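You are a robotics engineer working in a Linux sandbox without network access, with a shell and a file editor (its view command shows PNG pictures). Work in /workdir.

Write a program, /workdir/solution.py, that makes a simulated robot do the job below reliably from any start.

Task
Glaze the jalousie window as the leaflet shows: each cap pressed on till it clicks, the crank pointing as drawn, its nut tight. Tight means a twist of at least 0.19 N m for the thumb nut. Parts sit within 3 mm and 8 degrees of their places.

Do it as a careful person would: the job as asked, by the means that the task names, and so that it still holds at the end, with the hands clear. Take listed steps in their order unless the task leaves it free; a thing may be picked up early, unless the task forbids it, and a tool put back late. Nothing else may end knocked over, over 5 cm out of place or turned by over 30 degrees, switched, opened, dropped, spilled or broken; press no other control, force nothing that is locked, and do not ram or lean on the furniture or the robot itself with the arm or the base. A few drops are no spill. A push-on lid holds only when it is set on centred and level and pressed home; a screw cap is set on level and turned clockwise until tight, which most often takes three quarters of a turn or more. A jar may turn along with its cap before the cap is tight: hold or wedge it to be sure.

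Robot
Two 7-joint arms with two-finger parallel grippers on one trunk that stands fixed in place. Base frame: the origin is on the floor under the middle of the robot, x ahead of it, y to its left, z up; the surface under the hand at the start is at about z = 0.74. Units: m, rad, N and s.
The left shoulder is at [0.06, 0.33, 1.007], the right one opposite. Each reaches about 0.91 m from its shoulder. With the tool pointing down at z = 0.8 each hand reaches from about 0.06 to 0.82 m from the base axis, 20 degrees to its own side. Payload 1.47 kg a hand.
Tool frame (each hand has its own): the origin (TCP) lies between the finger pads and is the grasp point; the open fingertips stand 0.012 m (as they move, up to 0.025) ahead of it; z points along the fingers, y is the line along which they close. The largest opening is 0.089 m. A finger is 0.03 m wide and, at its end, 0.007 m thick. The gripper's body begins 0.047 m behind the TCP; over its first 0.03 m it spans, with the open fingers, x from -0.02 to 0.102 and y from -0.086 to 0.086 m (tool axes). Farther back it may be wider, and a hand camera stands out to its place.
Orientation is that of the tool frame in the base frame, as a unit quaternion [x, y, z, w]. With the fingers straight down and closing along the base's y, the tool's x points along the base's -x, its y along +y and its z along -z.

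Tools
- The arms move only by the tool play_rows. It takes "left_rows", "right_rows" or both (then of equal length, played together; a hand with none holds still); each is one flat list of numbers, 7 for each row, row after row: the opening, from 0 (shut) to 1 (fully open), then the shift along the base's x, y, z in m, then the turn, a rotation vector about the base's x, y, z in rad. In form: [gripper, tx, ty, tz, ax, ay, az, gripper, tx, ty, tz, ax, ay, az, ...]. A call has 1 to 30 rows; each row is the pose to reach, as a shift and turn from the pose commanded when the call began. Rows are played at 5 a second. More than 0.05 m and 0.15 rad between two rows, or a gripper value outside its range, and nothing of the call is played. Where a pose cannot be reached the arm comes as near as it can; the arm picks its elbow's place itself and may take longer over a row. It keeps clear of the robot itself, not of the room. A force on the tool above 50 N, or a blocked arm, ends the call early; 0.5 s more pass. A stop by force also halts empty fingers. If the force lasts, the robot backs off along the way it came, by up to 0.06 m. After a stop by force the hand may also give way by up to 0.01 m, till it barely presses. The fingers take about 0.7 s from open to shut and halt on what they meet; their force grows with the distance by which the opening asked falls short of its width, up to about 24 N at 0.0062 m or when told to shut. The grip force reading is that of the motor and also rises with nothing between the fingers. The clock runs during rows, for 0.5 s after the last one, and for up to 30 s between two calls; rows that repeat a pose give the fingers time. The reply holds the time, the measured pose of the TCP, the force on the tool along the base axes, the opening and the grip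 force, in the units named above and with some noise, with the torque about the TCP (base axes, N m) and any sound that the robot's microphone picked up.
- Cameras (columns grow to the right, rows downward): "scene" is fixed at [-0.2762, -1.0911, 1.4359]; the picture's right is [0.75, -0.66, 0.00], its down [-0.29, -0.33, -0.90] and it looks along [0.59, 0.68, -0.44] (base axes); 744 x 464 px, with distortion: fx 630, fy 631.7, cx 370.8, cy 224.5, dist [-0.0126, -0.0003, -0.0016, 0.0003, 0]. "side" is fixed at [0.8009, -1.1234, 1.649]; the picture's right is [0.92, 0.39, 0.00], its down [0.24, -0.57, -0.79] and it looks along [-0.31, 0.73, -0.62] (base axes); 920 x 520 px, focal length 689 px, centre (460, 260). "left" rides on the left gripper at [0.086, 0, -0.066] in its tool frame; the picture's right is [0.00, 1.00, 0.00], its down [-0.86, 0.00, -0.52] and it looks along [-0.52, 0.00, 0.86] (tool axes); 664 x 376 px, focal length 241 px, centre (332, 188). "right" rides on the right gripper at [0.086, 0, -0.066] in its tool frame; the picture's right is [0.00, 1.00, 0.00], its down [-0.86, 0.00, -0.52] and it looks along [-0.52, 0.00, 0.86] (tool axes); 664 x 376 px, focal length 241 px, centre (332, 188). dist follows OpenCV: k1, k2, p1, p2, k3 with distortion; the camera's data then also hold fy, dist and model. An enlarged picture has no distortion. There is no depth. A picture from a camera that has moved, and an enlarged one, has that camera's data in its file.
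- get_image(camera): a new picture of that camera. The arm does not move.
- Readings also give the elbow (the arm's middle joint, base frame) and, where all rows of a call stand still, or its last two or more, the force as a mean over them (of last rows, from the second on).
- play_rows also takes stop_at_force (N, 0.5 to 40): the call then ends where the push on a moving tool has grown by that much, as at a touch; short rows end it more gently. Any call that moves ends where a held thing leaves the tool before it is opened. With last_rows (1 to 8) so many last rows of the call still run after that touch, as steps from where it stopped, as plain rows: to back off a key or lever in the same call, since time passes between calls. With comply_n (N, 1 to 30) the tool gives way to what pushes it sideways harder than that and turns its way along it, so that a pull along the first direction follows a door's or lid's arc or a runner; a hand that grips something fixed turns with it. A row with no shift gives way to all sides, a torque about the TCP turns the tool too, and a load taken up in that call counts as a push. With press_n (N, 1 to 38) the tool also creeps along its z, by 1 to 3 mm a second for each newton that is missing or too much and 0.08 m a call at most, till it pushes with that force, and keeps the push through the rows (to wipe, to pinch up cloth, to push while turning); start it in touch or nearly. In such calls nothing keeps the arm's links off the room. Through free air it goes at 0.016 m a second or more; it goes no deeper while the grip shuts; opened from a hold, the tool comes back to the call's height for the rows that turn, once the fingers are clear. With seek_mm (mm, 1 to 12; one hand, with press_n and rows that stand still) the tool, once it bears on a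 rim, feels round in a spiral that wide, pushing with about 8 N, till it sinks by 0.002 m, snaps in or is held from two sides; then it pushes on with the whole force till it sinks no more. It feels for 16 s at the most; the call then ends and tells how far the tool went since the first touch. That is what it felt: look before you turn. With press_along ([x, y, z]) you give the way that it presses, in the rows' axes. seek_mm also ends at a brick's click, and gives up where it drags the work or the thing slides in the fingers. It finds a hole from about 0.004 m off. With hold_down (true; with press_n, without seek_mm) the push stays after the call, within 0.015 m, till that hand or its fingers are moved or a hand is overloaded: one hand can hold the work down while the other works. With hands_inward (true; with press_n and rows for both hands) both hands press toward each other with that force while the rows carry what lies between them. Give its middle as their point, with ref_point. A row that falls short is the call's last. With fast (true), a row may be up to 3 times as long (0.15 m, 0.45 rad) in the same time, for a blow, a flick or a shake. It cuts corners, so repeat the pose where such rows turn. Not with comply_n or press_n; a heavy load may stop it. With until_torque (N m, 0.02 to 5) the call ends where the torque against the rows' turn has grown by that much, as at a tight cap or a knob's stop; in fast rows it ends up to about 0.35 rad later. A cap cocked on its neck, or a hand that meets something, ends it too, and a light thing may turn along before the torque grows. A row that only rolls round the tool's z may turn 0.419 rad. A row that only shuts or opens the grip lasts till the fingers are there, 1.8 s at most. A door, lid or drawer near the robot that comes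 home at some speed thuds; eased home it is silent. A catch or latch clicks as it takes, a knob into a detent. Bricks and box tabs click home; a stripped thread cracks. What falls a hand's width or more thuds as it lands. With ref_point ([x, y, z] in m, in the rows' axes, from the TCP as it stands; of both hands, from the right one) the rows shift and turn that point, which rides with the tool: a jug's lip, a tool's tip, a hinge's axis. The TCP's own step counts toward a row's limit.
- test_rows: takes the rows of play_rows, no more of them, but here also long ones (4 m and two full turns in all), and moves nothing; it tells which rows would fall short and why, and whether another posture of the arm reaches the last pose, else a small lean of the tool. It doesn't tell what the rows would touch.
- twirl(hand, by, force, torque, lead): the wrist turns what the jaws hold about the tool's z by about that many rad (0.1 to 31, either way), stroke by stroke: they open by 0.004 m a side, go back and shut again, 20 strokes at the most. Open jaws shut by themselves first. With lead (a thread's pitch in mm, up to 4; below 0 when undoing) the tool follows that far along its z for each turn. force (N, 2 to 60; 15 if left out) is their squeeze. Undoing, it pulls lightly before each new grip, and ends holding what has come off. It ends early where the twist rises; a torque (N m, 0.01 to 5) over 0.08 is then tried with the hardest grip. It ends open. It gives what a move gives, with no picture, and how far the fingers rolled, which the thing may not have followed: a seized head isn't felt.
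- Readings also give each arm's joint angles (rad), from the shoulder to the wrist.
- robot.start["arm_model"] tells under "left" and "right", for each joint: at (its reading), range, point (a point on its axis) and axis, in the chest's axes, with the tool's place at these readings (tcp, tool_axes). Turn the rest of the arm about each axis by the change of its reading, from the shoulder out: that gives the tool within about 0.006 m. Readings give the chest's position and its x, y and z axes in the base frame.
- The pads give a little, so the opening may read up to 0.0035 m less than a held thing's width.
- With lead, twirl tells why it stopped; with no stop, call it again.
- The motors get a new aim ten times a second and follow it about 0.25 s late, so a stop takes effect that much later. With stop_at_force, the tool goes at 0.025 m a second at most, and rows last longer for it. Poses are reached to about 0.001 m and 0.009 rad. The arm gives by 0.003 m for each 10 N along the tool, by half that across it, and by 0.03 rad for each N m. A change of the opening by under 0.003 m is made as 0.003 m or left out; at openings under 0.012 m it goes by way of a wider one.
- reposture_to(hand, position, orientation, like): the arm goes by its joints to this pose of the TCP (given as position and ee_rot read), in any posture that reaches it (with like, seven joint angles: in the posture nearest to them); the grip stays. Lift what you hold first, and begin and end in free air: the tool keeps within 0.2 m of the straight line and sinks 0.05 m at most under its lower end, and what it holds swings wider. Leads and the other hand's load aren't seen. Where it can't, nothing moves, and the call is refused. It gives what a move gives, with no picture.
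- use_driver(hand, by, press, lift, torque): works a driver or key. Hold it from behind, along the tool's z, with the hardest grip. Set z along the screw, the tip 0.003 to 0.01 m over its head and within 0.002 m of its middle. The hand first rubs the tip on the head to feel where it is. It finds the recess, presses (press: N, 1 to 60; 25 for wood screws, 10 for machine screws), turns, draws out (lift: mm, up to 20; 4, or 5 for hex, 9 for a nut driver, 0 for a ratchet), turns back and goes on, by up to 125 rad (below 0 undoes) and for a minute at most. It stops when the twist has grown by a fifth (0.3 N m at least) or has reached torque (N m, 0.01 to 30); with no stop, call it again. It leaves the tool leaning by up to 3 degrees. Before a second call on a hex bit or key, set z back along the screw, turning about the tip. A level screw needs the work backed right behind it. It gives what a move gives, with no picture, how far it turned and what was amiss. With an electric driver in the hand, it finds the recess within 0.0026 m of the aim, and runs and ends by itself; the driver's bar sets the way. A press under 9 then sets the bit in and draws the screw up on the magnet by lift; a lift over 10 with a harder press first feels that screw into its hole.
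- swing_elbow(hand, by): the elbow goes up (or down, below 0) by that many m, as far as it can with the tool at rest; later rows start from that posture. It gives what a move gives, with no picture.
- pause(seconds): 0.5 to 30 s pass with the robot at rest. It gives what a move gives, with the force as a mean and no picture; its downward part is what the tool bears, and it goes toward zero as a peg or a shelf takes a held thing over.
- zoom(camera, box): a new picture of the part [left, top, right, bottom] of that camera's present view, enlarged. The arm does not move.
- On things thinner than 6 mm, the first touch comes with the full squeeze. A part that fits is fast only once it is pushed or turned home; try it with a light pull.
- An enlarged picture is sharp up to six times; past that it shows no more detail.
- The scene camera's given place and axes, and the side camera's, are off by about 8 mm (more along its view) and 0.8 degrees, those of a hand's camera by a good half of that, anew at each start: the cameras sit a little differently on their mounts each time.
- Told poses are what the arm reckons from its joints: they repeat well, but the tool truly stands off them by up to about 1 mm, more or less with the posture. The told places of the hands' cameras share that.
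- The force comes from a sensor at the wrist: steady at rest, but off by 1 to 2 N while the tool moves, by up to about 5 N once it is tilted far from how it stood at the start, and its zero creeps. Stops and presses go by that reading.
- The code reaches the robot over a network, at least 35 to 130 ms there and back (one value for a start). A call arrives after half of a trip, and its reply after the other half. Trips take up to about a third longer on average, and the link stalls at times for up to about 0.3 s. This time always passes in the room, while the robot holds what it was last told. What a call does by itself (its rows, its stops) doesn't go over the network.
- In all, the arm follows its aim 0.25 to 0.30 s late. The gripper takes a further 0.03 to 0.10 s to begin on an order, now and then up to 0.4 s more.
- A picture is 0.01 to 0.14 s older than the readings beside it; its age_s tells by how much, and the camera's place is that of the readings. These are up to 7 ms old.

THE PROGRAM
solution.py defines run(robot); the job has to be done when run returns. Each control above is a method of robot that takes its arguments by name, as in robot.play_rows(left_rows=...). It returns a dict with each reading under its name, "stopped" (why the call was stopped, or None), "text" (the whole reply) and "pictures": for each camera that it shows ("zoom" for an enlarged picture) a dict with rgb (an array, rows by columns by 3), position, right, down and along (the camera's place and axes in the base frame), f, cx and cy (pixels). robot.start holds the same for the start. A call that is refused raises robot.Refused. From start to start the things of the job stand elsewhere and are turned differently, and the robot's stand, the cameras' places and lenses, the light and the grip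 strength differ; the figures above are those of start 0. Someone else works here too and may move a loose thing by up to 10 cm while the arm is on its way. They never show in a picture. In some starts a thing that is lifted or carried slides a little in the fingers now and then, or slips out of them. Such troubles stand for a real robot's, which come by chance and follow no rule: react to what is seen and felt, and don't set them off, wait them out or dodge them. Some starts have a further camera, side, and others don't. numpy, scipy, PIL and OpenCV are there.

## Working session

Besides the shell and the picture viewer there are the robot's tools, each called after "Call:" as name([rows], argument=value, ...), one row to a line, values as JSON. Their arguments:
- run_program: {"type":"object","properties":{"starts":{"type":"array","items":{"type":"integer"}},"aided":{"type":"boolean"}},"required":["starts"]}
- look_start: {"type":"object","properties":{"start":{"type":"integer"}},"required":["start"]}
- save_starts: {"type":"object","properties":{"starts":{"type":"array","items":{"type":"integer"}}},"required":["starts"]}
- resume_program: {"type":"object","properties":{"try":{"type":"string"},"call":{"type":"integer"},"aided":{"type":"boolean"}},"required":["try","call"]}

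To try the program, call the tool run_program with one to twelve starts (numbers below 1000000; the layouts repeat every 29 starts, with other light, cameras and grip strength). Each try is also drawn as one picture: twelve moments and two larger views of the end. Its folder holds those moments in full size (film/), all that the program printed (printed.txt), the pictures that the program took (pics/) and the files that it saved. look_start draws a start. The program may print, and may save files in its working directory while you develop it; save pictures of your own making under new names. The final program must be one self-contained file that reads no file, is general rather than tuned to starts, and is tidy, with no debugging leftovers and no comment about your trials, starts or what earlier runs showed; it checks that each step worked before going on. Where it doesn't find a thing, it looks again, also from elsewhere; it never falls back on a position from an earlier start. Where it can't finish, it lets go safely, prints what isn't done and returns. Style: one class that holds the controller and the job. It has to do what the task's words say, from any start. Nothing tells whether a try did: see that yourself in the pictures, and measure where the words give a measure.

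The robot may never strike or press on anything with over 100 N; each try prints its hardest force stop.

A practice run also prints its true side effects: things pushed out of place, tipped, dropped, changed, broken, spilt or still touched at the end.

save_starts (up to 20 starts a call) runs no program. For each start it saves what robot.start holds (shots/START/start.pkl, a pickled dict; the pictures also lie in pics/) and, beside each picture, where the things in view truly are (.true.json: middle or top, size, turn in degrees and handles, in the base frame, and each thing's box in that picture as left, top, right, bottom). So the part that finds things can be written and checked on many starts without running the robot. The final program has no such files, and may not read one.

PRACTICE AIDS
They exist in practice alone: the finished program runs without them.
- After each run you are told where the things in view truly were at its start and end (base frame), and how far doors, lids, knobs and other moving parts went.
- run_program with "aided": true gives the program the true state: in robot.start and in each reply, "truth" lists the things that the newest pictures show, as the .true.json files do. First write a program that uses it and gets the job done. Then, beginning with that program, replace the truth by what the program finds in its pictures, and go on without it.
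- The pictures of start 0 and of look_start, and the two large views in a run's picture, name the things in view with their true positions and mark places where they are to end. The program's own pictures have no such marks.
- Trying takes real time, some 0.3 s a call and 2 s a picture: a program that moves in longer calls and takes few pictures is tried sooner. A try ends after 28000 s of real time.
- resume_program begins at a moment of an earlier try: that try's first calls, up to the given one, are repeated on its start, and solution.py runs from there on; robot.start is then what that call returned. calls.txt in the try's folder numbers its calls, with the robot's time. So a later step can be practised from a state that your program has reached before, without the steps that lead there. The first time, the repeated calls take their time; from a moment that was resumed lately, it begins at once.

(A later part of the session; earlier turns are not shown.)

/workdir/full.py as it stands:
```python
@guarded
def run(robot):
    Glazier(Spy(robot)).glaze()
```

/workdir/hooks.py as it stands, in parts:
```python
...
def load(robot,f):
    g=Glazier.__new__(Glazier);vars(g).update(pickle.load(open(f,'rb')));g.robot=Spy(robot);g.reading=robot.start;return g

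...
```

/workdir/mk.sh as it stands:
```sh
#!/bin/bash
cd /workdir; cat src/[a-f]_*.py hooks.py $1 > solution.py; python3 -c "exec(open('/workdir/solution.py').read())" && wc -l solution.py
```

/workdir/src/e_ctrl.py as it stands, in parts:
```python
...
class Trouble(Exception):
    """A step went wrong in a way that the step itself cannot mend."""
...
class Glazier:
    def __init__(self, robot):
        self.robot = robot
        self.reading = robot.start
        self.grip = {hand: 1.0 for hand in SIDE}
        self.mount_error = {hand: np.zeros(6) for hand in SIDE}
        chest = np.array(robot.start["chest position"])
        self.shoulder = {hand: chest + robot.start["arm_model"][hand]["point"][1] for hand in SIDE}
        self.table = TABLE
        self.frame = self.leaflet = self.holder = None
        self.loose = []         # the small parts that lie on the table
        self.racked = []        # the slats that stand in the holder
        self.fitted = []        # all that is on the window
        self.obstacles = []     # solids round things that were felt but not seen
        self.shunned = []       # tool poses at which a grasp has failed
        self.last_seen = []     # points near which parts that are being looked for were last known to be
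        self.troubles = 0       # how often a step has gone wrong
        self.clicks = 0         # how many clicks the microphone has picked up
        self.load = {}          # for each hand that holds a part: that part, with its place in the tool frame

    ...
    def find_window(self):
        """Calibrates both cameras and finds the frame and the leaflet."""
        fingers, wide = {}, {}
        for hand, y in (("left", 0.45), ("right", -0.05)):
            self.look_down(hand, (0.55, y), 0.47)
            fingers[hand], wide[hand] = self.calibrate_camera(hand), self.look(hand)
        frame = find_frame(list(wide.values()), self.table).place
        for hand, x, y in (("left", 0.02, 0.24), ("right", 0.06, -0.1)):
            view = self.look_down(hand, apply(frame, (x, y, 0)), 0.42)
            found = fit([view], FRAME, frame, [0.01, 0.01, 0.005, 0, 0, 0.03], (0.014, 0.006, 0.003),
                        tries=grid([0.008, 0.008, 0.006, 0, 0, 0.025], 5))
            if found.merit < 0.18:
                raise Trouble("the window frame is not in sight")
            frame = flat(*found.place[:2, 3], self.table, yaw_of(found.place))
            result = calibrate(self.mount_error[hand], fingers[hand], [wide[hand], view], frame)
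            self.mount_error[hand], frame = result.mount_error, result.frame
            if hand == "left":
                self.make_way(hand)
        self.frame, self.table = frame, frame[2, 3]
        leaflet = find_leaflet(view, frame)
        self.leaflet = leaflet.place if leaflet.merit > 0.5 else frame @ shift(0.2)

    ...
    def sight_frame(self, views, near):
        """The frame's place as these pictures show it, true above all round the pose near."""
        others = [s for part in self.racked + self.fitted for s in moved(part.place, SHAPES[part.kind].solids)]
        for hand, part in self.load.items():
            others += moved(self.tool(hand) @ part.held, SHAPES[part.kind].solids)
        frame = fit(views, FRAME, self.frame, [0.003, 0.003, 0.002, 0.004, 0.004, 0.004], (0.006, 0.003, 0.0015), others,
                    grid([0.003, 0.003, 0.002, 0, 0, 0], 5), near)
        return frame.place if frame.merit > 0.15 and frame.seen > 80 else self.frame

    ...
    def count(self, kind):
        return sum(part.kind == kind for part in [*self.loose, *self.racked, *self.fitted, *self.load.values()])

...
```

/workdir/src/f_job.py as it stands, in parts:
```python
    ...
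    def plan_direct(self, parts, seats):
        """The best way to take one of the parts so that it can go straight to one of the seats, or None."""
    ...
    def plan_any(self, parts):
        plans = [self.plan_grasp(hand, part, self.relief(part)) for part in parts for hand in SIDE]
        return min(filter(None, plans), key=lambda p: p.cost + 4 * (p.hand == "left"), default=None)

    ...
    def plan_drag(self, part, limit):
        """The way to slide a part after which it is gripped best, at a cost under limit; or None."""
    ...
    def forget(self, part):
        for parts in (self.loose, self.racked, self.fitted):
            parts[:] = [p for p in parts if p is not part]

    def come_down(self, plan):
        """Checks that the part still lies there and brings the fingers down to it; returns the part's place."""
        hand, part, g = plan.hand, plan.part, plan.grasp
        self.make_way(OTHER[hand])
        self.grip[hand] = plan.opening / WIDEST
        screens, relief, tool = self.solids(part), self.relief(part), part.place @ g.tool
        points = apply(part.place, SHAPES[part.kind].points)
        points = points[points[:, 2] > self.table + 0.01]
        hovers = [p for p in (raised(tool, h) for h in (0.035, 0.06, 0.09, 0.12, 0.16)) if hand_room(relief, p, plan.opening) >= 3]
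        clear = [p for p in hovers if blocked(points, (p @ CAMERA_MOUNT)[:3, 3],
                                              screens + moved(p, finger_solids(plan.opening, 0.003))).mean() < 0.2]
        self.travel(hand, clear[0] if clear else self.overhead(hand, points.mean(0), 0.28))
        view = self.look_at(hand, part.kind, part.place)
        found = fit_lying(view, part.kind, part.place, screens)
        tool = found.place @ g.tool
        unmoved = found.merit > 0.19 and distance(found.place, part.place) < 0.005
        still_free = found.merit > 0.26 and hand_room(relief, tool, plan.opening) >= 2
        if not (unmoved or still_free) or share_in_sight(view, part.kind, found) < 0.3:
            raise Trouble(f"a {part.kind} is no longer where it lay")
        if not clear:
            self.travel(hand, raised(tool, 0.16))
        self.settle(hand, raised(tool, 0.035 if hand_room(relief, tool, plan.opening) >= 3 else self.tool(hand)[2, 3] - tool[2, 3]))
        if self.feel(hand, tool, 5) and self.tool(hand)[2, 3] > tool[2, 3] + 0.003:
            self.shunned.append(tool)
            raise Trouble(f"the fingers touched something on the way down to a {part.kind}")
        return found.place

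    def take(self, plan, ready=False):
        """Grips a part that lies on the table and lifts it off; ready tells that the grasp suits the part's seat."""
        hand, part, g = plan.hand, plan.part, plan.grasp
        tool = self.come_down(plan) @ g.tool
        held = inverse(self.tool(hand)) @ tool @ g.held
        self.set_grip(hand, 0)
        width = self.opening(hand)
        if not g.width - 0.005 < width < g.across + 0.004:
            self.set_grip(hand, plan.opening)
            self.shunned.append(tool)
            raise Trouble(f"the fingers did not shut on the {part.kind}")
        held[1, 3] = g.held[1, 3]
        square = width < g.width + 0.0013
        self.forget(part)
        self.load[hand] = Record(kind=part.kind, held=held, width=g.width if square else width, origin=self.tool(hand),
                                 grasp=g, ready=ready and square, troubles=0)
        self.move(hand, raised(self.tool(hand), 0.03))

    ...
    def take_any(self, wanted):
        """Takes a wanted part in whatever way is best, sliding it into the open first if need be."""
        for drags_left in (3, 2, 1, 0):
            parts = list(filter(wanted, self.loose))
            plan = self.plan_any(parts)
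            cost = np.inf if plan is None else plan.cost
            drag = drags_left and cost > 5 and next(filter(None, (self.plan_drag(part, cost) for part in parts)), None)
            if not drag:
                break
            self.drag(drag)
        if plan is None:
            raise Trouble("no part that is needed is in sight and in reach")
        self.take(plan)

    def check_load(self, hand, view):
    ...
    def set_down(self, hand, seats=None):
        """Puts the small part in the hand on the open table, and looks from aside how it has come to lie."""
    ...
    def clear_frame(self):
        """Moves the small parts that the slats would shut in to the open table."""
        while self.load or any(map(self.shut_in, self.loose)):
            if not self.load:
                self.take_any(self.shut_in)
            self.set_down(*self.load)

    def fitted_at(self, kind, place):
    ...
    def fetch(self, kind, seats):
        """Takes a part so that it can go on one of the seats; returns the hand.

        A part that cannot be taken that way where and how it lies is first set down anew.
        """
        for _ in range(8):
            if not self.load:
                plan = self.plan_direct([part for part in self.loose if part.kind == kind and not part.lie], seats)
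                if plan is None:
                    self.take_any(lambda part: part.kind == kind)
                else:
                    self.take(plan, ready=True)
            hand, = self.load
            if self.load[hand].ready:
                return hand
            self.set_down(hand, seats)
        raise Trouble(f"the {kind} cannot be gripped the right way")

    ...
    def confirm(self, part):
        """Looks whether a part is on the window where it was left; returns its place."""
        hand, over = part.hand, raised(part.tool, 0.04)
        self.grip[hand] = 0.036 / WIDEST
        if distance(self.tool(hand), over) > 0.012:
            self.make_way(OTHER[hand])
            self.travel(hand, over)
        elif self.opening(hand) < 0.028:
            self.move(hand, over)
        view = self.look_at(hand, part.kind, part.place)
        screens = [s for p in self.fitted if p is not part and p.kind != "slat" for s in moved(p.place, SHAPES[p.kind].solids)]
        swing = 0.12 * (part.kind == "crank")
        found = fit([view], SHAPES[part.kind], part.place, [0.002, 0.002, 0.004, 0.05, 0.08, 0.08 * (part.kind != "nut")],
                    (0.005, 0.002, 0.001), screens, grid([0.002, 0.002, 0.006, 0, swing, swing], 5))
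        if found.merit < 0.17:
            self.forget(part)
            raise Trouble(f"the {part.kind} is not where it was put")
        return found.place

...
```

```bash
cd /workdir && cat > ed.py <<'E'
def sub(f,a,b):
    f='/workdir/src/'+f;s=open(f).read();assert s.count(a)==1,(f,a,s.count(a));open(f,'w').write(s.replace(a,b))
E
python3 - <<'E'
from ed import sub
sub('e_ctrl.py','if found.merit < 0.18:\n                raise Trouble("the window','if found.merit < 0.14:\n                raise Trouble("the window')
sub('e_ctrl.py','frame.merit > 0.15 and frame.seen > 80','frame.merit > 0.12 and frame.seen > 80')
sub('f_job.py','unmoved = found.merit > 0.19 and','unmoved = found.merit > 0.15 and')
sub('f_job.py','if found.merit < 0.17:\n            self.forget(part)','if found.merit < (0.12 if part.kind == "crank" else 0.2):\n            self.forget(part)')
sub('f_job.py','''        """Takes a wanted part in whatever way is best, sliding it into the open first if need be."""
        for drags_left in (3, 2, 1, 0):
            parts = list(filter(wanted, self.loose))
            plan = self.plan_any(parts)
            cost = np.inf if plan is None else plan.cost
            drag = drags_left and cost > 5 and next(filter(None, (self.plan_drag(part, cost) for part in parts)), None)
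            if not drag:
                break
            self.drag(drag)
        if plan is None:
            raise Trouble("no part that is needed is in sight and in reach")
        self.take(plan)
''','''        """Takes a wanted part in whatever way is best or, where that is hard, slides it toward the open."""
        parts = list(filter(wanted, self.loose))
        plan = self.plan_any(parts)
        cost = np.inf if plan is None else plan.cost
        drag = cost > 5 and self.dragged < 3 and next(filter(None, (self.plan_drag(part, cost) for part in parts)), None)
        self.dragged = self.dragged + 1 if drag else 0
        if drag:
            self.drag(drag)
        elif plan:
            self.take(plan)
        else:
            raise Trouble("no part that is needed is in sight and in reach")
''')
sub('f_job.py','''            if not self.load:
                self.take_any(self.shut_in)
            self.set_down(*self.load)
''','''            if self.load:
                self.set_down(*self.load)
            else:
                self.take_any(self.shut_in)
''')
sub('f_job.py','''        for _ in range(8):
            if not self.load:
                plan = self.plan_direct([part for part in self.loose if part.kind == kind and not part.lie], seats)
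                if plan is None:
                    self.take_any(lambda part: part.kind == kind)
                else:
                    self.take(plan, ready=True)
            hand, = self.load
            if self.load[hand].ready:
                return hand
            self.set_down(hand, seats)
''','''        for _ in range(12):
            if not self.load:
                plan = self.plan_direct([part for part in self.loose if part.kind == kind and not part.lie], seats)
                if plan is None:
                    self.take_any(lambda part: part.kind == kind)
                else:
                    self.take(plan, ready=True)
            for hand, part in list(self.load.items()):
                if part.ready:
                    return hand
                self.set_down(hand, seats)
''')
sub('f_job.py','''        self.forget(part)
        self.load[hand] = Record(kind=part.kind, held''','''        self.forget(part)
        self.dragged = 0
        self.load[hand] = Record(kind=part.kind, held''')
sub('e_ctrl.py','''        self.clicks = 0 ''','''        self.dragged = 0        # how often parts have been slid since one was last taken
        self.clicks = 0 ''')
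E
./mk.sh full.py; export OMP_NUM_THREADS=1 OPENBLAS_NUM_THREADS=1; sed -n 1,80p smoke.py | cut -c1-170 | head -60
```

```text
1903 solution.py
"""Kinematic mock: runs the job's control flow with vision stubbed out."""
import sys,glob,pickle,traceback
exec(''.join(open(f).read() for f in sorted(glob.glob('/workdir/src/[a-f]_*.py'))))
exec(open('/workdir/t5.py').read().split("from truth import truth")[1].split("if __name__")[0].join(["from truth import truth",""]))
class Mock:
    Refused=RuntimeError
    def __init__(s,st): s.start=st;s.r={k:v for k,v in st.items()};s.r['text']='heard: snap';s.r['stopped']=None;s.n=0;s.w={}
    def play_rows(s,**k):
        s.n+=1;s.r=dict(s.r);s.r['stopped']='the torque grew' if 'until_torque' in k else None
        for h in SIDE:
            if h+'_rows' in k:
                R=np.reshape(k[h+'_rows'],(-1,7));assert 1<=len(R)<=30,len(R);f=3 if k.get('fast') else 1
                d=np.diff(np.vstack([np.zeros(6),R[:,1:]]),axis=0);assert np.linalg.norm(d[:,:3],axis=1).max()<=.05*f,d
                s.r[h+'_position']=np.add(s.r[h+'_position'],R[-1,1:4]);s.r[h+'_ee_rot']=(Rotation.from_rotvec(R[-1,4:])*Rotation.from_quat(s.r[h+'_ee_rot'])).as_quat()
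                s.r[h+'_grip_width']=max(R[-1,0]*WIDEST,s.w.get(h,0) if R[-1,0]==0 else 0)
                s.r[h+'_joint angles']=[0,0,0,0,0,0,G.wrist_roll(h,pose(s.r[h+'_position'],Rotation.from_quat(s.r[h+'_ee_rot']).as_matrix()))]
        return s.r
    def test_rows(s,**k): return dict(text='every row is in reach' if s.n%17 else 'no')
    def reposture_to(s,**k): return s.r
    def pause(s,**k): return s.r
    def get_image(s,camera,**k):
        T=G.tool(camera)@CAMERA_MOUNT;p=dict(rgb=np.zeros((376,664,3),'uint8'),position=T[:3,3],right=T[:3,0],down=T[:3,1],along=T[:3,2],f=241,cx=332,cy=188)
        return dict(pictures={camera:p,'zoom':p},text='')
    zoom=get_image
def fit(views,shape,place,*a,**k): return Record(place=place,merit=.5,seen=500)
def share_in_sight(*a): return 1
_sd=Glazier.set_down
def sd(s,hand,seats=None):
    kind=s.load[hand].kind;pl=s.free_place(hand,seats);_sd(s,hand,seats);s.loose.append(Record(kind=kind,lie=0,place=pl));print('  set down',kind,hand,(inverse(s.frame)@p
Glazier.set_down=sd
def slat_colour(v,p): return next(x.colour for x in G.racked if distance(x.place,p)<.005)
_cd=Glazier.come_down
def cd(s,plan): s.robot.w[plan.hand]=getattr(plan.grasp,"width",0);return _cd(s,plan)
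Glazier.come_down=cd
_ts=Glazier.take_slat
def ts(s,*a): s.robot.w['left']=.006;return _ts(s,*a)
Glazier.take_slat=ts
_dr=Glazier.drag
def dr(s,plan):
    _dr(s,plan);plan.part.place=shift(*plan.way)@plan.part.place;s.loose.append(plan.part);print('  drag',plan.part.kind)
Glazier.drag=dr
def lower(s,hand,seat,height,force,step=.001,_l=Glazier.lower): return _l(s,hand,seat,max(height,0),force,step)
Glazier.lower=lower
for n in map(int,sys.argv[1:]):
    g,F=world(n);G=Glazier(Mock(g.robot.start));G.frame,G.leaflet,G.loose=g.frame,g.leaflet,g.loose
    T=[t for t in truth(n) if t['name'].endswith('slat')];T.sort(key=lambda t:t['centre'][1])
    G.holder=flat(*np.mean([t['centre'] for t in T],0)[:2],.74,(T[0]['yaw']+90)*DEG)
    G.racked=[Record(kind='slat',place=G.holder@shift(0,y,SLAT_REST),offset=y,colour=t['name'].split()[0]) for y,t in zip(HOLDER_SLOTS,T)]
    G.glaze();print(n,'calls',G.robot.n)
```

```bash
cd /workdir && export OMP_NUM_THREADS=1 OPENBLAS_NUM_THREADS=1; (timeout 400 python3 smoke.py 0 3 10 | tail -30 | cut -c1-120 & timeout 400 python3 smoke.py 11 5 | tail -30| cut -c1-120; wait)
```

```text
  set down cap right [-0.035 -0.26 ]
  set down crank right [-0.091 -0.285]
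  set down cap right [ 0.025 -0.3  ]
  drag cap
  drag cap
  set down cap right [-0.135 -0.32 ]
  drag cap
The window is glazed.
11 calls 255
  set down cap right [-0.035 -0.26 ]
  set down cap right [-0.095 -0.26 ]
  set down cap right [ 0.005 -0.3  ]
  set down crank right [-0.041 -0.405]
  drag cap
  set down cap right [-0.135 -0.3  ]
The window is glazed.
5 calls 257
  set down cap right [-0.035 -0.26 ]
  set down cap right [ 0.005 -0.3  ]
  set down cap right [-0.035 -0.34 ]
  set down cap right [-0.095 -0.34 ]
The window is glazed.
0 calls 238
  set down crank right [-0.081 -0.354]
  set down cap right [ 0.025 -0.26 ]
  set down cap right [-0.135 -0.26 ]
  set down cap right [-0.015 -0.32 ]
  drag cap
  set down cap right [ 0.065 -0.36 ]
  drag cap
  set down cap right [ 0.145 -0.26 ]
The window is glazed.
3 calls 278
  set down cap right [-0.055 -0.26 ]
  set down cap right [-0.115 -0.26 ]
The window is glazed.
10 calls 214
```

Call:
run_program(starts=[116,117,121,123,124,125,147,148,149,151,155,156])

```text
start 116: the program ran to its end; ended at 810 s after 535 calls; force stops 0; side effects: none; picture: runs/049_start116/film.png
truly, at the start (base frame, m): green slat middle [0.49, 0.353, 0.798], turned -105.0 degrees; green slat middle [0.47, 0.276, 0.798], turned -105.0 degrees; frosted slat middle [0.501, 0.392, 0.798], turned -105.0 degrees; frosted slat middle [0.48, 0.315, 0.798], turned -105.0 degrees; window crank middle [0.346, -0.29, 0.757], turned -8.0 degrees; clip cap middle [0.43, -0.058, 0.748], turned -169.0 degrees; clip cap middle [0.469, 0.018, 0.748], turned 69.0 degrees; clip cap middle [0.664, -0.385, 0.748], turned 147.0 degrees; clip cap middle [0.573, -0.29, 0.748], turned 19.0 degrees; clip cap middle [0.378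, -0.396, 0.748], turned -85.0 degrees; clip cap middle [0.525, -0.263, 0.748], turned -26.0 degrees; clip cap middle [0.518, -0.022, 0.748], turned -7.0 degrees; clip cap middle [0.642, -0.029, 0.748], turned -114.0 degrees; thumb nut middle [0.545, -0.528, 0.747], turned -17.0 degrees; slat holder middle [0.485, 0.334, 0.76], turned -105.0 degrees; leaflet middle [0.783, 0.003, 0.873], turned -94.0 degrees
truly, at the end (base frame, m): green slat middle [0.465, 0.07, 0.804], turned -90.0 degrees; green slat middle [0.465, 0.159, 0.804], turned -90.0 degrees; frosted slat middle [0.465, -0.108, 0.804], turned -90.0 degrees; frosted slat middle [0.465, -0.019, 0.804], turned -90.0 degrees; window crank middle [0.385, -0.2, 0.813], turned -31.0 degrees; clip cap middle [0.359, 0.071, 0.863], turned 90.0 degrees; clip cap middle [0.359, 0.16, 0.863], turned -90.0 degrees; clip cap middle [0.571, 0.16, 0.863], turned 90.0 degrees; clip cap middle [0.571, 0.071, 0.863], turned 90.0 degrees; clip cap middle [0.571, -0.107, 0.863], turned -91.0 degrees; clip cap middle [0.359, -0.018, 0.863], turned -90.0 degrees; clip cap middle [0.571, -0.018, 0.863], turned -90.0 degrees; clip cap middle [0.359, -0.107, 0.863], turned 89.0 degrees; thumb nut middle [0.36, -0.185, 0.815], turned -32.0 degrees; slat holder middle [0.485, 0.334, 0.76], turned -105.0 degrees
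real 1205

start 117: the program ran to its end; ended at 344 s after 195 calls; force stops 0; side effects: none; picture: runs/049_start117/film.png
truly, at the start (base frame, m): green slat middle [0.559, 0.491, 0.798], turned -113.0 degrees; green slat middle [0.527, 0.417, 0.798], turned -113.0 degrees; frosted slat middle [0.575, 0.527, 0.798], turned -113.0 degrees; frosted slat middle [0.543, 0.454, 0.798], turned -113.0 degrees; window crank middle [0.465, 0.207, 0.757], turned 173.0 degrees; clip cap middle [0.413, -0.024, 0.748], turned 153.0 degrees; clip cap middle [0.662, -0.294, 0.748], turned -124.0 degrees; clip cap middle [0.506, 0.081, 0.748], turned 70.0 degrees; clip cap middle [0.31, -0.155, 0.748], turned 55.0 degrees; clip cap middle [0.442, -0.219, 0.748], turned 173.0 degrees; clip cap middle [0.586, -0.181, 0.748], turned -4.0 degrees; clip cap middle [0.569, -0.001, 0.748], turned -89.0 degrees; clip cap middle [0.684, -0.249, 0.748], turned 158.0 degrees; thumb nut middle [0.302, -0.234, 0.747], turned -103.0 degrees
truly, at the end (base frame, m): green slat middle [0.559, 0.491, 0.798], turned -113.0 degrees; green slat middle [0.527, 0.417, 0.798], turned -113.0 degrees; frosted slat middle [0.575, 0.527, 0.798], turned -113.0 degrees; frosted slat middle [0.543, 0.454, 0.798], turned -113.0 degrees; window crank middle [0.468, -0.155, 0.757], turned -30.0 degrees; clip cap middle [0.381, -0.175, 0.748], turned 90.0 degrees; clip cap middle [0.662, -0.294, 0.748], turned -124.0 degrees; clip cap middle [0.478, 0.015, 0.75], turned -116.0 degrees; clip cap middle [0.31, -0.155, 0.748], turned 55.0 degrees; clip cap middle [0.442, -0.219, 0.748], turned 173.0 degrees; clip cap middle [0.586, -0.181, 0.748], turned -4.0 degrees; clip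 cap middle [0.38, -0.115, 0.748], turned -90.0 degrees; clip cap middle [0.684, -0.249, 0.748], turned 158.0 degrees; thumb nut middle [0.302, -0.234, 0.747], turned -103.0 degrees; slat holder middle [0.551, 0.472, 0.76], turned -113.0 degrees
real 650

start 121: the program ran to its end; ended at 768 s after 537 calls; force stops 0; side effects: none; picture: runs/049_start121/film.png
truly, at the start (base frame, m): green slat middle [0.554, 0.463, 0.798], turned -85.0 degrees; green slat middle [0.562, 0.383, 0.798], turned -85.0 degrees; frosted slat middle [0.551, 0.503, 0.798], turned -85.0 degrees; frosted slat middle [0.558, 0.423, 0.798], turned -85.0 degrees; window crank middle [0.718, -0.195, 0.757], turned -82.0 degrees; clip cap middle [0.495, 0.135, 0.748], turned -17.0 degrees; clip cap middle [0.478, -0.476, 0.748], turned -45.0 degrees; clip cap middle [0.726, -0.317, 0.748], turned 13.0 degrees; clip cap middle [0.493, -0.088, 0.748], turned 110.0 degrees; clip cap middle [0.451, -0.302, 0.748], turned 72.0 degrees; clip cap middle [0.598, -0.124, 0.748], turned 24.0 degrees; clip cap middle [0.46, -0.029, 0.748], turned 73.0 degrees; clip cap middle [0.771, -0.257, 0.748], turned -66.0 degrees; thumb nut middle [0.585, -0.247, 0.747], turned -56.0 degrees; slat holder middle [0.556, 0.443, 0.76], turned -85.0 degrees
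truly, at the end (base frame, m): green slat middle [0.516, 0.12, 0.804], turned -90.0 degrees; green slat middle [0.515, 0.21, 0.804], turned -90.0 degrees; frosted slat middle [0.516, -0.057, 0.804], turned -90.0 degrees; frosted slat middle [0.516, 0.031, 0.804], turned -90.0 degrees; window crank middle [0.435, -0.15, 0.813], turned -31.0 degrees; clip cap middle [0.621, 0.21, 0.863], turned -90.0 degrees; clip cap middle [0.621, 0.032, 0.863], turned -90.0 degrees; clip cap middle [0.621, -0.057, 0.863], turned 89.0 degrees; clip cap middle [0.409, 0.032, 0.863], turned 90.0 degrees; clip cap middle [0.409, 0.121, 0.863], turned -90.0 degrees; clip cap middle [0.409, -0.057, 0.863], turned -90.0 degrees; clip cap middle [0.409, 0.21, 0.863], turned 90.0 degrees; clip cap middle [0.621, 0.121, 0.863], turned -90.0 degrees; thumb nut middle [0.41, -0.135, 0.815], turned -76.0 degrees; slat holder middle [0.556, 0.443, 0.76], turned -85.0 degrees
real 1086

start 123: the program ran to its end; ended at 875 s after 578 calls; force stops 0; side effects: none; picture: runs/049_start123/film.png
truly, at the start (base frame, m): green slat middle [0.402, 0.341, 0.798], turned -91.0 degrees; green slat middle [0.4, 0.261, 0.798], turned -91.0 degrees; frosted slat middle [0.402, 0.381, 0.798], turned -91.0 degrees; frosted slat middle [0.401, 0.301, 0.798], turned -91.0 degrees; window crank middle [0.657, -0.53, 0.757], turned 31.0 degrees; clip cap middle [0.443, 0.079, 0.748], turned 159.0 degrees; clip cap middle [0.671, -0.107, 0.748], turned -128.0 degrees; clip cap middle [0.45, -0.374, 0.748], turned 130.0 degrees; clip cap middle [0.595, -0.369, 0.748], turned -164.0 degrees; clip cap middle [0.615, -0.227, 0.748], turned 170.0 degrees; clip cap middle [0.528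, -0.519, 0.748], turned -109.0 degrees; clip cap middle [0.385, -0.253, 0.748], turned -15.0 degrees; clip cap middle [0.659, -0.3, 0.748], turned 102.0 degrees; thumb nut middle [0.463, -0.156, 0.747], turned 120.0 degrees; slat holder middle [0.401, 0.321, 0.76], turned -91.0 degrees
truly, at the end (base frame, m): green slat middle [0.466, 0.07, 0.804], turned -90.0 degrees; green slat middle [0.465, 0.159, 0.804], turned -90.0 degrees; frosted slat middle [0.465, -0.108, 0.804], turned -90.0 degrees; frosted slat middle [0.464, -0.019, 0.804], turned -90.0 degrees; window crank middle [0.385, -0.2, 0.813], turned -31.0 degrees; clip cap middle [0.359, 0.071, 0.863], turned 90.0 degrees; clip cap middle [0.359, 0.16, 0.863], turned -90.0 degrees; clip cap middle [0.571, 0.16, 0.863], turned -90.0 degrees; clip cap middle [0.571, -0.018, 0.863], turned -90.0 degrees; clip cap middle [0.359, -0.107, 0.863], turned 90.0 degrees; clip cap middle [0.571, -0.107, 0.863], turned -90.0 degrees; clip cap middle [0.359, -0.018, 0.863], turned -90.0 degrees; clip cap middle [0.571, 0.071, 0.863], turned 90.0 degrees; thumb nut middle [0.36, -0.185, 0.815], turned 114.0 degrees; slat holder middle [0.401, 0.321, 0.76], turned -91.0 degrees
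real 1282

start 124: the program ran to its end; ended at 785 s after 539 calls; force stops 0; side effects: none; picture: runs/049_start124/film.png
truly, at the start (base frame, m): green slat middle [0.469, 0.346, 0.798], turned -69.0 degrees; green slat middle [0.497, 0.271, 0.798], turned -69.0 degrees; frosted slat middle [0.455, 0.384, 0.798], turned -69.0 degrees; frosted slat middle [0.483, 0.309, 0.798], turned -69.0 degrees; window crank middle [0.532, -0.169, 0.757], turned -162.0 degrees; clip cap middle [0.572, -0.531, 0.748], turned -11.0 degrees; clip cap middle [0.756, -0.41, 0.748], turned -75.0 degrees; clip cap middle [0.607, -0.261, 0.748], turned -138.0 degrees; clip cap middle [0.3, -0.217, 0.748], turned 133.0 degrees; clip cap middle [0.506, -0.058, 0.748], turned -98.0 degrees; clip cap middle [0.436, -0.014, 0.748], turned -105.0 degrees; clip cap middle [0.468, -0.114, 0.748], turned -84.0 degrees; clip cap middle [0.549, -0.252, 0.748], turned -76.0 degrees; thumb nut middle [0.411, -0.092, 0.747], turned -179.0 degrees; slat holder middle [0.476, 0.327, 0.76], turned -69.0 degrees
truly, at the end (base frame, m): green slat middle [0.466, 0.07, 0.804], turned -90.0 degrees; green slat middle [0.465, 0.16, 0.804], turned -90.0 degrees; frosted slat middle [0.466, -0.107, 0.804], turned -90.0 degrees; frosted slat middle [0.465, -0.018, 0.804], turned -90.0 degrees; window crank middle [0.385, -0.2, 0.813], turned -30.0 degrees; clip cap middle [0.571, 0.16, 0.863], turned 90.0 degrees; clip cap middle [0.571, -0.018, 0.863], turned -90.0 degrees; clip cap middle [0.571, 0.071, 0.863], turned 90.0 degrees; clip cap middle [0.359, -0.018, 0.863], turned 91.0 degrees; clip cap middle [0.571, -0.107, 0.863], turned 90.0 degrees; clip cap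 middle [0.359, 0.071, 0.863], turned -90.0 degrees; clip cap middle [0.359, 0.16, 0.863], turned -90.0 degrees; clip cap middle [0.359, -0.107, 0.863], turned -90.0 degrees; thumb nut middle [0.36, -0.185, 0.815], turned 68.0 degrees; slat holder middle [0.476, 0.328, 0.76], turned -69.0 degrees
real 1145

start 125: the program ran to its end; ended at 838 s after 577 calls; force stops 0; side effects: none; picture: runs/049_start125/film.png
truly, at the start (base frame, m): green slat middle [0.6, 0.304, 0.798], turned -98.0 degrees; green slat middle [0.589, 0.225, 0.798], turned -98.0 degrees; frosted slat middle [0.605, 0.344, 0.798], turned -98.0 degrees; frosted slat middle [0.595, 0.264, 0.798], turned -98.0 degrees; window crank middle [0.731, -0.314, 0.757], turned -75.0 degrees; clip cap middle [0.425, -0.36, 0.748], turned 148.0 degrees; clip cap middle [0.572, -0.318, 0.748], turned -27.0 degrees; clip cap middle [0.476, -0.371, 0.748], turned -167.0 degrees; clip cap middle [0.674, -0.371, 0.748], turned 140.0 degrees; clip cap middle [0.821, -0.39, 0.748], turned -14.0 degrees; clip cap middle [0.669, -0.436, 0.748], turned -108.0 degrees; clip cap middle [0.397, -0.293, 0.748], turned 74.0 degrees; clip cap middle [0.589, -0.432, 0.748], turned 91.0 degrees; thumb nut middle [0.589, -0.239, 0.747], turned -17.0 degrees
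truly, at the end (base frame, m): green slat middle [0.566, 0.021, 0.804], turned -90.0 degrees; green slat middle [0.566, 0.11, 0.804], turned -90.0 degrees; frosted slat middle [0.566, -0.157, 0.804], turned -90.0 degrees; frosted slat middle [0.566, -0.067, 0.804], turned -90.0 degrees; window crank middle [0.485, -0.25, 0.813], turned -30.0 degrees; clip cap middle [0.459, 0.021, 0.863], turned 90.0 degrees; clip cap middle [0.671, -0.068, 0.863], turned -90.0 degrees; clip cap middle [0.459, 0.11, 0.863], turned 90.0 degrees; clip cap middle [0.671, 0.11, 0.863], turned 89.0 degrees; clip cap middle [0.671, -0.157, 0.863], turned -90.0 degrees; clip cap middle [0.671, 0.021, 0.863], turned -90.0 degrees; clip cap middle [0.459, -0.157, 0.863], turned 90.0 degrees; clip cap middle [0.459, -0.068, 0.863], turned 90.0 degrees; thumb nut middle [0.46, -0.235, 0.815], turned -22.0 degrees
real 1184

start 147: the program ran to its end; ended at 705 s after 505 calls; force stops 0; side effects: none; picture: runs/049_start147/film.png
truly, at the start (base frame, m): green slat middle [0.426, 0.566, 0.798], turned -77.0 degrees; green slat middle [0.444, 0.487, 0.798], turned -77.0 degrees; frosted slat middle [0.418, 0.605, 0.798], turned -77.0 degrees; frosted slat middle [0.435, 0.526, 0.798], turned -77.0 degrees; window crank middle [0.52, 0.115, 0.757], turned -124.0 degrees; clip cap middle [0.411, 0.031, 0.748], turned -140.0 degrees; clip cap middle [0.673, -0.326, 0.748], turned 95.0 degrees; clip cap middle [0.462, -0.128, 0.748], turned -104.0 degrees; clip cap middle [0.3, 0.0, 0.748], turned 101.0 degrees; clip cap middle [0.322, -0.272, 0.748], turned 56.0 degrees; clip cap middle [0.576, -0.328, 0.748], turned -94.0 degrees; clip cap middle [0.517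, 0.034, 0.748], turned -66.0 degrees; clip cap middle [0.399, -0.107, 0.748], turned -116.0 degrees; thumb nut middle [0.622, -0.059, 0.747], turned 12.0 degrees; slat holder middle [0.431, 0.546, 0.76], turned -77.0 degrees
truly, at the end (base frame, m): green slat middle [0.466, 0.27, 0.804], turned -90.0 degrees; green slat middle [0.464, 0.36, 0.804], turned -90.0 degrees; frosted slat middle [0.464, 0.093, 0.804], turned -90.0 degrees; frosted slat middle [0.464, 0.182, 0.804], turned -90.0 degrees; window crank middle [0.385, 0.001, 0.813], turned -30.0 degrees; clip cap middle [0.359, 0.093, 0.863], turned 90.0 degrees; clip cap middle [0.571, 0.182, 0.863], turned 91.0 degrees; clip cap middle [0.571, 0.271, 0.863], turned -90.0 degrees; clip cap middle [0.359, 0.271, 0.863], turned 90.0 degrees; clip cap middle [0.571, 0.36, 0.863], turned 89.0 degrees; clip cap middle [0.359, 0.36, 0.863], turned -90.0 degrees; clip cap middle [0.359, 0.182, 0.863], turned -90.0 degrees; clip cap middle [0.571, 0.093, 0.863], turned -90.0 degrees; thumb nut middle [0.36, 0.015, 0.815], turned -8.0 degrees; slat holder middle [0.431, 0.546, 0.76], turned -77.0 degrees
real 1039

start 148: the program ran to its end; ended at 983 s after 644 calls; force stops 0; side effects: none; picture: runs/049_start148/film.png
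truly, at the start (base frame, m): green slat middle [0.529, 0.464, 0.798], turned -97.0 degrees; green slat middle [0.519, 0.384, 0.798], turned -97.0 degrees; frosted slat middle [0.534, 0.503, 0.798], turned -97.0 degrees; frosted slat middle [0.524, 0.424, 0.798], turned -97.0 degrees; window crank middle [0.632, 0.106, 0.757], turned 38.0 degrees; clip cap middle [0.737, -0.049, 0.748], turned -58.0 degrees; clip cap middle [0.54, -0.167, 0.748], turned 18.0 degrees; clip cap middle [0.771, -0.097, 0.748], turned 126.0 degrees; clip cap middle [0.649, -0.209, 0.748], turned -11.0 degrees; clip cap middle [0.54, 0.029, 0.748], turned 117.0 degrees; clip cap middle [0.489, -0.012, 0.748], turned -52.0 degrees; clip cap middle [0.643, -0.051, 0.748], turned 18.0 degrees; clip cap middle [0.488, -0.208, 0.748], turned -143.0 degrees; thumb nut middle [0.579, -0.283, 0.747], turned 138.0 degrees; slat holder middle [0.526, 0.444, 0.76], turned -97.0 degrees
truly, at the end (base frame, m): green slat middle [0.565, 0.171, 0.804], turned -90.0 degrees; green slat middle [0.566, 0.26, 0.804], turned -90.0 degrees; frosted slat middle [0.565, -0.007, 0.804], turned -90.0 degrees; frosted slat middle [0.566, 0.081, 0.804], turned -90.0 degrees; window crank middle [0.485, -0.1, 0.813], turned -31.0 degrees; clip cap middle [0.459, 0.171, 0.863], turned -90.0 degrees; clip cap middle [0.671, 0.171, 0.863], turned -91.0 degrees; clip cap middle [0.459, 0.082, 0.863], turned 90.0 degrees; clip cap middle [0.671, -0.007, 0.863], turned 90.0 degrees; clip cap middle [0.671, 0.26, 0.863], turned 89.0 degrees; clip cap middle [0.671, 0.082, 0.863], turned -90.0 degrees; clip cap middle [0.459, 0.26, 0.863], turned -90.0 degrees; clip cap middle [0.459, -0.007, 0.863], turned 90.0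 degrees; thumb nut middle [0.46, -0.085, 0.815], turned 108.0 degrees; slat holder middle [0.527, 0.444, 0.76], turned -97.0 degrees
real 1295

start 149: the program ran to its end; ended at 620 s after 421 calls; force stops 0; side effects: none; picture: runs/049_start149/film.png
truly, at the start (base frame, m): green slat middle [0.66, 0.47, 0.798], turned -93.0 degrees; green slat middle [0.656, 0.39, 0.798], turned -93.0 degrees; frosted slat middle [0.661, 0.51, 0.798], turned -93.0 degrees; frosted slat middle [0.658, 0.43, 0.798], turned -93.0 degrees; window crank middle [0.611, 0.045, 0.757], turned 28.0 degrees; clip cap middle [0.508, -0.305, 0.748], turned 171.0 degrees; clip cap middle [0.463, -0.381, 0.748], turned 136.0 degrees; clip cap middle [0.606, -0.18, 0.748], turned -83.0 degrees; clip cap middle [0.552, -0.081, 0.748], turned -101.0 degrees; clip cap middle [0.558, -0.239, 0.748], turned 145.0 degrees; clip cap middle [0.482, -0.172, 0.748], turned 81.0 degrees; clip cap middle [0.677, -0.358, 0.748], turned 73.0 degrees; clip cap middle [0.567, -0.468, 0.748], turned 87.0 degrees; thumb nut middle [0.666, -0.079, 0.747], turned 85.0 degrees
truly, at the end (base frame, m): green slat middle [0.531, 0.386, 0.772], turned 176.0 degrees; green slat middle [0.566, 0.26, 0.804], turned -90.0 degrees; frosted slat middle [0.661, 0.51, 0.798], turned -93.0 degrees; frosted slat middle [0.658, 0.43, 0.798], turned -93.0 degrees; window crank middle [0.521, -0.203, 0.757], turned 59.0 degrees; clip cap middle [0.508, -0.305, 0.748], turned 171.0 degrees; clip cap middle [0.463, -0.381, 0.748], turned 136.0 degrees; clip cap middle [0.606, -0.18, 0.748], turned -83.0 degrees; clip cap middle [0.431, -0.165, 0.748], turned -90.0 degrees; clip cap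 middle [0.548, -0.319, 0.748], turned 155.0 degrees; clip cap middle [0.482, -0.172, 0.748], turned 81.0 degrees; clip cap middle [0.677, -0.358, 0.748], turned 73.0 degrees; clip cap middle [0.567, -0.468, 0.748], turned 87.0 degrees; thumb nut middle [0.571, -0.225, 0.747], turned -169.0 degrees; slat holder middle [0.659, 0.45, 0.76], turned -93.0 degrees
real 1039

start 151: the program ran to its end; ended at 818 s after 575 calls; force stops 0; side effects: none; picture: runs/049_start151/film.png
truly, at the start (base frame, m): green slat middle [0.659, 0.412, 0.798], turned -90.0 degrees; green slat middle [0.659, 0.332, 0.798], turned -90.0 degrees; frosted slat middle [0.659, 0.452, 0.798], turned -90.0 degrees; frosted slat middle [0.659, 0.372, 0.798], turned -90.0 degrees; window crank middle [0.451, -0.218, 0.757], turned 65.0 degrees; clip cap middle [0.656, -0.036, 0.748], turned -32.0 degrees; clip cap middle [0.786, -0.052, 0.748], turned -145.0 degrees; clip cap middle [0.676, -0.318, 0.748], turned 118.0 degrees; clip cap middle [0.549, -0.059, 0.748], turned -111.0 degrees; clip cap middle [0.417, -0.336, 0.748], turned 146.0 degrees; clip cap middle [0.588, -0.207, 0.748], turned 168.0 degrees; clip cap middle [0.68, -0.193, 0.748], turned -92.0 degrees; clip cap middle [0.599, -0.113, 0.748], turned 36.0 degrees; thumb nut middle [0.739, -0.198, 0.747], turned 161.0 degrees; slat holder middle [0.659, 0.392, 0.76], turned -90.0 degrees
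truly, at the end (base frame, m): green slat middle [0.565, 0.12, 0.804], turned -90.0 degrees; green slat middle [0.565, 0.21, 0.804], turned -90.0 degrees; frosted slat middle [0.566, -0.058, 0.804], turned -90.0 degrees; frosted slat middle [0.565, 0.031, 0.804], turned -90.0 degrees; window crank middle [0.485, -0.15, 0.813], turned -31.0 degrees; clip cap middle [0.459, 0.032, 0.863], turned -90.0 degrees; clip cap middle [0.459, 0.21, 0.863], turned 90.0 degrees; clip cap middle [0.671, 0.121, 0.863], turned 90.0 degrees; clip cap middle [0.459, 0.121, 0.863], turned 89.0 degrees; clip cap middle [0.671, 0.21, 0.863], turned 90.0 degrees; clip cap middle [0.671, -0.057, 0.863], turned 89.0 degrees; clip cap middle [0.459, -0.057, 0.863], turned -90.0 degrees; clip cap middle [0.671, 0.032, 0.863], turned -90.0 degrees; thumb nut middle [0.46, -0.135, 0.815], turned 128.0 degrees
real 1132

start 155: the program ran to its end; ended at 700 s after 494 calls; force stops 0; side effects: none; picture: runs/049_start155/film.png
truly, at the start (base frame, m): green slat middle [0.602, 0.309, 0.798], turned -58.0 degrees; green slat middle [0.644, 0.241, 0.798], turned -58.0 degrees; frosted slat middle [0.581, 0.343, 0.798], turned -58.0 degrees; frosted slat middle [0.623, 0.275, 0.798], turned -58.0 degrees; window crank middle [0.459, -0.53, 0.757], turned -124.0 degrees; clip cap middle [0.564, -0.435, 0.748], turned -169.0 degrees; clip cap middle [0.569, -0.3, 0.748], turned -116.0 degrees; clip cap middle [0.633, -0.546, 0.748], turned 82.0 degrees; clip cap middle [0.703, -0.508, 0.748], turned 39.0 degrees; clip cap middle [0.416, -0.377, 0.748], turned 147.0 degrees; clip cap middle [0.584, 0.003, 0.748], turned -127.0 degrees; clip cap middle [0.712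, -0.415, 0.748], turned 25.0 degrees; clip cap middle [0.522, -0.126, 0.748], turned 49.0 degrees; thumb nut middle [0.61, -0.368, 0.747], turned -72.0 degrees; slat holder middle [0.613, 0.292, 0.76], turned -58.0 degrees
truly, at the end (base frame, m): green slat middle [0.566, 0.021, 0.804], turned -90.0 degrees; green slat middle [0.565, 0.11, 0.804], turned -90.0 degrees; frosted slat middle [0.566, -0.157, 0.804], turned -90.0 degrees; frosted slat middle [0.565, -0.068, 0.804], turned -90.0 degrees; window crank middle [0.485, -0.25, 0.813], turned -31.0 degrees; clip cap middle [0.671, -0.068, 0.863], turned -90.0 degrees; clip cap middle [0.459, -0.157, 0.863], turned 90.0 degrees; clip cap middle [0.671, 0.11, 0.863], turned 90.0 degrees; clip cap middle [0.671, -0.157, 0.863], turned 90.0 degrees; clip cap middle [0.459, 0.021, 0.863], turned 90.0 degrees; clip cap middle [0.671, 0.021, 0.863], turned 90.0 degrees; clip cap middle [0.459, 0.11, 0.863], turned -91.0 degrees; clip cap middle [0.459, -0.068, 0.863], turned -90.0 degrees; thumb nut middle [0.46, -0.235, 0.815], turned -70.0 degrees
real 1020

start 156: the program ran to its end; ended at 944 s after 637 calls; force stops 0; side effects: none; picture: runs/049_start156/film.png
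truly, at the start (base frame, m): green slat middle [0.735, 0.32, 0.798], turned -64.0 degrees; green slat middle [0.77, 0.248, 0.798], turned -64.0 degrees; frosted slat middle [0.717, 0.356, 0.798], turned -64.0 degrees; frosted slat middle [0.753, 0.284, 0.798], turned -64.0 degrees; window crank middle [0.568, -0.039, 0.757], turned 50.0 degrees; clip cap middle [0.723, -0.354, 0.748], turned -137.0 degrees; clip cap middle [0.643, -0.093, 0.748], turned -113.0 degrees; clip cap middle [0.484, -0.298, 0.748], turned 179.0 degrees; clip cap middle [0.773, -0.243, 0.748], turned -110.0 degrees; clip cap middle [0.811, -0.101, 0.748], turned -21.0 degrees; clip cap middle [0.665, -0.587, 0.748], turned 180.0 degrees; clip cap middle [0.693, -0.226, 0.748], turned -163.0 degrees; clip cap middle [0.641, -0.291, 0.748], turned 78.0 degrees; thumb nut middle [0.49, -0.513, 0.747], turned 95.0 degrees
truly, at the end (base frame, m): green slat middle [0.616, 0.021, 0.804], turned -90.0 degrees; green slat middle [0.616, 0.11, 0.804], turned -90.0 degrees; frosted slat middle [0.616, -0.156, 0.804], turned -90.0 degrees; frosted slat middle [0.616, -0.068, 0.804], turned -90.0 degrees; window crank middle [0.535, -0.25, 0.813], turned -31.0 degrees; clip cap middle [0.721, -0.068, 0.863], turned -90.0 degrees; clip cap middle [0.721, 0.021, 0.863], turned 90.0 degrees; clip cap middle [0.509, 0.021, 0.863], turned 90.0 degrees; clip cap middle [0.721, -0.157, 0.863], turned -90.0 degrees; clip cap middle [0.509, 0.11, 0.863], turned 90.0 degrees; clip cap middle [0.721, 0.11, 0.863], turned -90.0 degrees; clip cap middle [0.509, -0.068, 0.863], turned 90.0 degrees; clip cap middle [0.509, -0.157, 0.863], turned 90.0 degrees; thumb nut middle [0.51, -0.235, 0.815], turned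 69.0 degrees
real 1298
```

```bash
cd /workdir; grep -vE "fit#|part#" runs/049_start149/log.txt | sed -n 1,200p | cut -c1-200 | grep -A14 "== slat_1" ; echo ......; grep -vE "fit#" runs/049_start117/log.txt | cut -c1-170 | sed -n 12,60p
```

```text
== slat_1: call 192 t=295 real=620
   [212] t=319.8 play_rows {'stop_at_force': 5} STOP stopped in row 6 (left hand): the force on the tool changed by as much as was asked; the commanded pose now lies on the row's line, as far along as
   [212] lower to 95.6 f5 -> 108.1 [  0.4  -0.  108.1   0.3  -0.2  -0.4] [0.3, 0.1, -1.6] STOP
slat 2: the slat does not go into the clips
   [226] t=337.9 play_rows {'stop_at_force': 5} STOP stopped in row 6 (left hand): the force on the tool changed by as much as was asked; the commanded pose now lies on the row's line, as far along as
   [226] lower to 95.6 f5 -> 108.4 [  0.5  -0.6 108.4  -0.   -0.2  -0.3] [-0.5, 0.0, 0.7] STOP
slat 2: the slat does not go into the clips
   [240] t=357.0 play_rows {'stop_at_force': 5} STOP stopped in row 6 (left hand): the force on the tool changed by as much as was asked; the commanded pose now lies on the row's line, as far along as
   [240] lower to 95.6 f5 -> 108.1 [  0.6  -0.4 108.1  -0.    0.    0.2] [0.1, -0.4, -1.1] STOP
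slat 2: the slat does not go into the clips
   [301] t=446.9 play_rows {'stop_at_force': 5} STOP stopped in row 7 (left hand): the force on the tool changed by as much as was asked; the commanded pose now lies on the row's line, as far along as
   [301] lower to 95.6 f5 -> 106.8 [ -0.9   0.1 106.8  -0.2   0.6   0.1] [-0.3, -0.4, -2.5] STOP
slat 2: the slat does not go into the clips
   [317] t=466.2 play_rows {'stop_at_force': 5} STOP stopped in row 7 (left hand): the force on the tool changed by as much as was asked; the commanded pose now lies on the row's line, as far along as
   [317] lower to 95.6 f5 -> 107.2 [ -1.1   0.3 107.2   0.    0.5   0.3] [-0.3, 0.3, -2.2] STOP
......
   lifted t= 92.4 20.1 27.4 [0.5, 0.1, 0.0]
   [65] t=100.6 play_rows {'stop_at_force': 2.5} STOP stopped in row 22 (right hand): the force on the tool changed by as much as was asked; the commanded pose now lies o
   [65] lower to -8.0 f2.5 -> -0.1 [-0.1  0.5 -0.1 -0.1 -0.   0.1] [0.2, 0.1, -0.2] STOP
   part#72 cap lie 0 [ 379.4 -114.7  739.4] yaw 0 8.0s
 take [72] any crank lie 0 skew 0 floor 2 at [491.5 204.1 173.5] right cost 2.6 pitch 40 slide 0 w 24 open 38 head -7
   lifted t= 118.0 22.1 27.7 [0.2, 0.5, -0.9]
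   [82] t=128.9 play_rows {'stop_at_force': 2.5} STOP stopped in row 23 (right hand): the force on the tool changed by as much as was asked; the commanded pose now lies o
   [82] lower to -8.0 f2.5 -> 0.5 [-0.6  0.1  0.5 -0.2  0.  -0. ] [0.5, -0.4, 0.5] STOP
   [87] REPOSTURE [-0.009, -0.445, -0.195, 2.225, -0.024, 1.011, -0.192]
   part#75 crank lie 0 [ 441.5 -140.4  739.5] yaw -30 12.6s
 take [91] any cap lie 0 skew 0 floor 4 at [410.5 -23.8  63.2] right cost 2.8 pitch -10 slide 4 w 20 open 34 head 63
   lifted t= 160.5 20.1 27.6 [0.3, 0.0, -0.1]
   [103] t=169.1 play_rows {'stop_at_force': 2.5} STOP stopped in row 22 (right hand): the force on the tool changed by as much as was asked; the commanded pose now lies 
   [103] lower to -8.0 f2.5 -> 0.4 [ 0.4  0.4  0.4  0.1  0.1 -0.1] [0.0, 0.0, 0.4] STOP
   part#78 cap lie 0 [ 380.3 -175.4  739.4] yaw -0 4.4s
 drag [110] right cap [503.9  81.5 160.7] [-38.9 -38.9   0. ] 0.7
   part#81 cap lie 1 [495.5  60.  749.4] yaw -31 7.1s
 drag [122] right cap [495.5  60.  -24.1] [-21.  -50.8   0. ] 0.35
   [133] REPOSTURE [-0.014, -0.443, -0.194, 2.225, -0.016, 1.009, -0.194]
   part#84 cap lie 1 [479.4  20.4 749.4] yaw -26 7.3s
 take [137] any cap lie 1 skew 0 floor 0 at [479.4  20.4 -20.6] left cost -1.8 pitch -14 slide 0 w 23 open 37 head -116
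   lifted t= 241.6 23.1 27.6 [-0.2, 0.2, -0.7]
   [149] test: left hand would fall short: row 13, 14 (row 13: the arm would meet the other arm; short by 0.034 m and 0.0 rad; another posture of the arm reaches the last
   [151] REPOSTURE [-0.007, -0.445, -0.199, 2.224, -0.017, 1.012, -0.199]
   [152] t=250.9 play_rows {'fast': True}   ['left hand out of reach, approached as far as the arm can: row 15 (row 15: the arm would meet the other arm; short by 0.016 m
clearing the frame: the left hand does not reach where it should
   [154] test: left hand would fall short: row 3, 4 (row 3: the arm would meet the other arm; short by 0.036 m and 0.0 rad; another posture of the arm reaches the last po
   [156] REPOSTURE [-0.01, -0.443, -0.197, 2.224, -0.017, 1.012, -0.197]
   [157] t=262.1 play_rows {'fast': True}   ['left hand out of reach, approached as far as the arm can: row 15 (row 15: the arm would meet the other arm; short by 0.014 m
clearing the frame: the left hand does not reach where it should
   [159] test: left hand would fall short: row 3, 4 (row 3: the arm would meet the other arm; short by 0.035 m and 0.0 rad; another posture of the arm reaches the last po
   [161] REPOSTURE [-0.003, -0.445, -0.204, 2.224, -0.017, 1.012, -0.195]
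   [162] t=272.7 play_rows {'fast': True}   ['left hand out of reach, approached as far as the arm can: row 15 (row 15: the arm would meet the other arm; short by 0.014 m
clearing the frame: the left hand does not reach where it should
   [164] test: left hand would fall short: row 3, 4 (row 3: the arm would meet the other arm; short by 0.035 m and 0.0 rad; another posture of the arm reaches the last po
   [166] REPOSTURE [-0.009, -0.443, -0.195, 2.224, -0.021, 1.014, -0.194]
   [167] t=283.4 play_rows {'fast': True}   ['left hand out of reach, approached as far as the arm can: row 15 (row 15: the arm would meet the other arm; short by 0.014 m
clearing the frame: the left hand does not reach where it should
   [169] test: left hand would fall short: row 3, 4 (row 3: the arm would meet the other arm; short by 0.035 m and 0.0 rad; another posture of the arm reaches the last po
   [171] REPOSTURE [-0.012, -0.443, -0.194, 2.225, -0.019, 1.009, -0.194]
   [172] t=295.5 play_rows {'fast': True}   ['left hand out of reach, approached as far as the arm can: row 15 (row 15: the arm would meet the other arm; short by 0.013 m
clearing the frame: the left hand does not reach where it should
   [174] test: left hand would fall short: row 3, 4 (row 3: the arm would meet the other arm; short by 0.035 m and 0.0 rad; another posture of the arm reaches the last po
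   [176] REPOSTURE [-0.012, -0.445, -0.195, 2.225, -0.019, 1.009, -0.195]
   [177] t=306.4 play_rows {'fast': True}   ['left hand out of reach, approached as far as the arm can: row 15 (row 15: the arm would meet the other arm; short by 0.016 m
clearing the frame: the left hand does not reach where it should
   [179] test: left hand would fall short: row 3, 4 (row 3: the arm would meet the other arm; short by 0.034 m and 0.0 rad; another posture of the arm reaches the last po
   [181] REPOSTURE [-0.007, -0.443, -0.201, 2.224, -0.019, 1.009, -0.195]
   [182] t=318.4 play_rows {'fast': True}   ['left hand out of reach, approached as far as the arm can: row 15 (row 15: the arm would meet the other arm; short by 0.013 m
```

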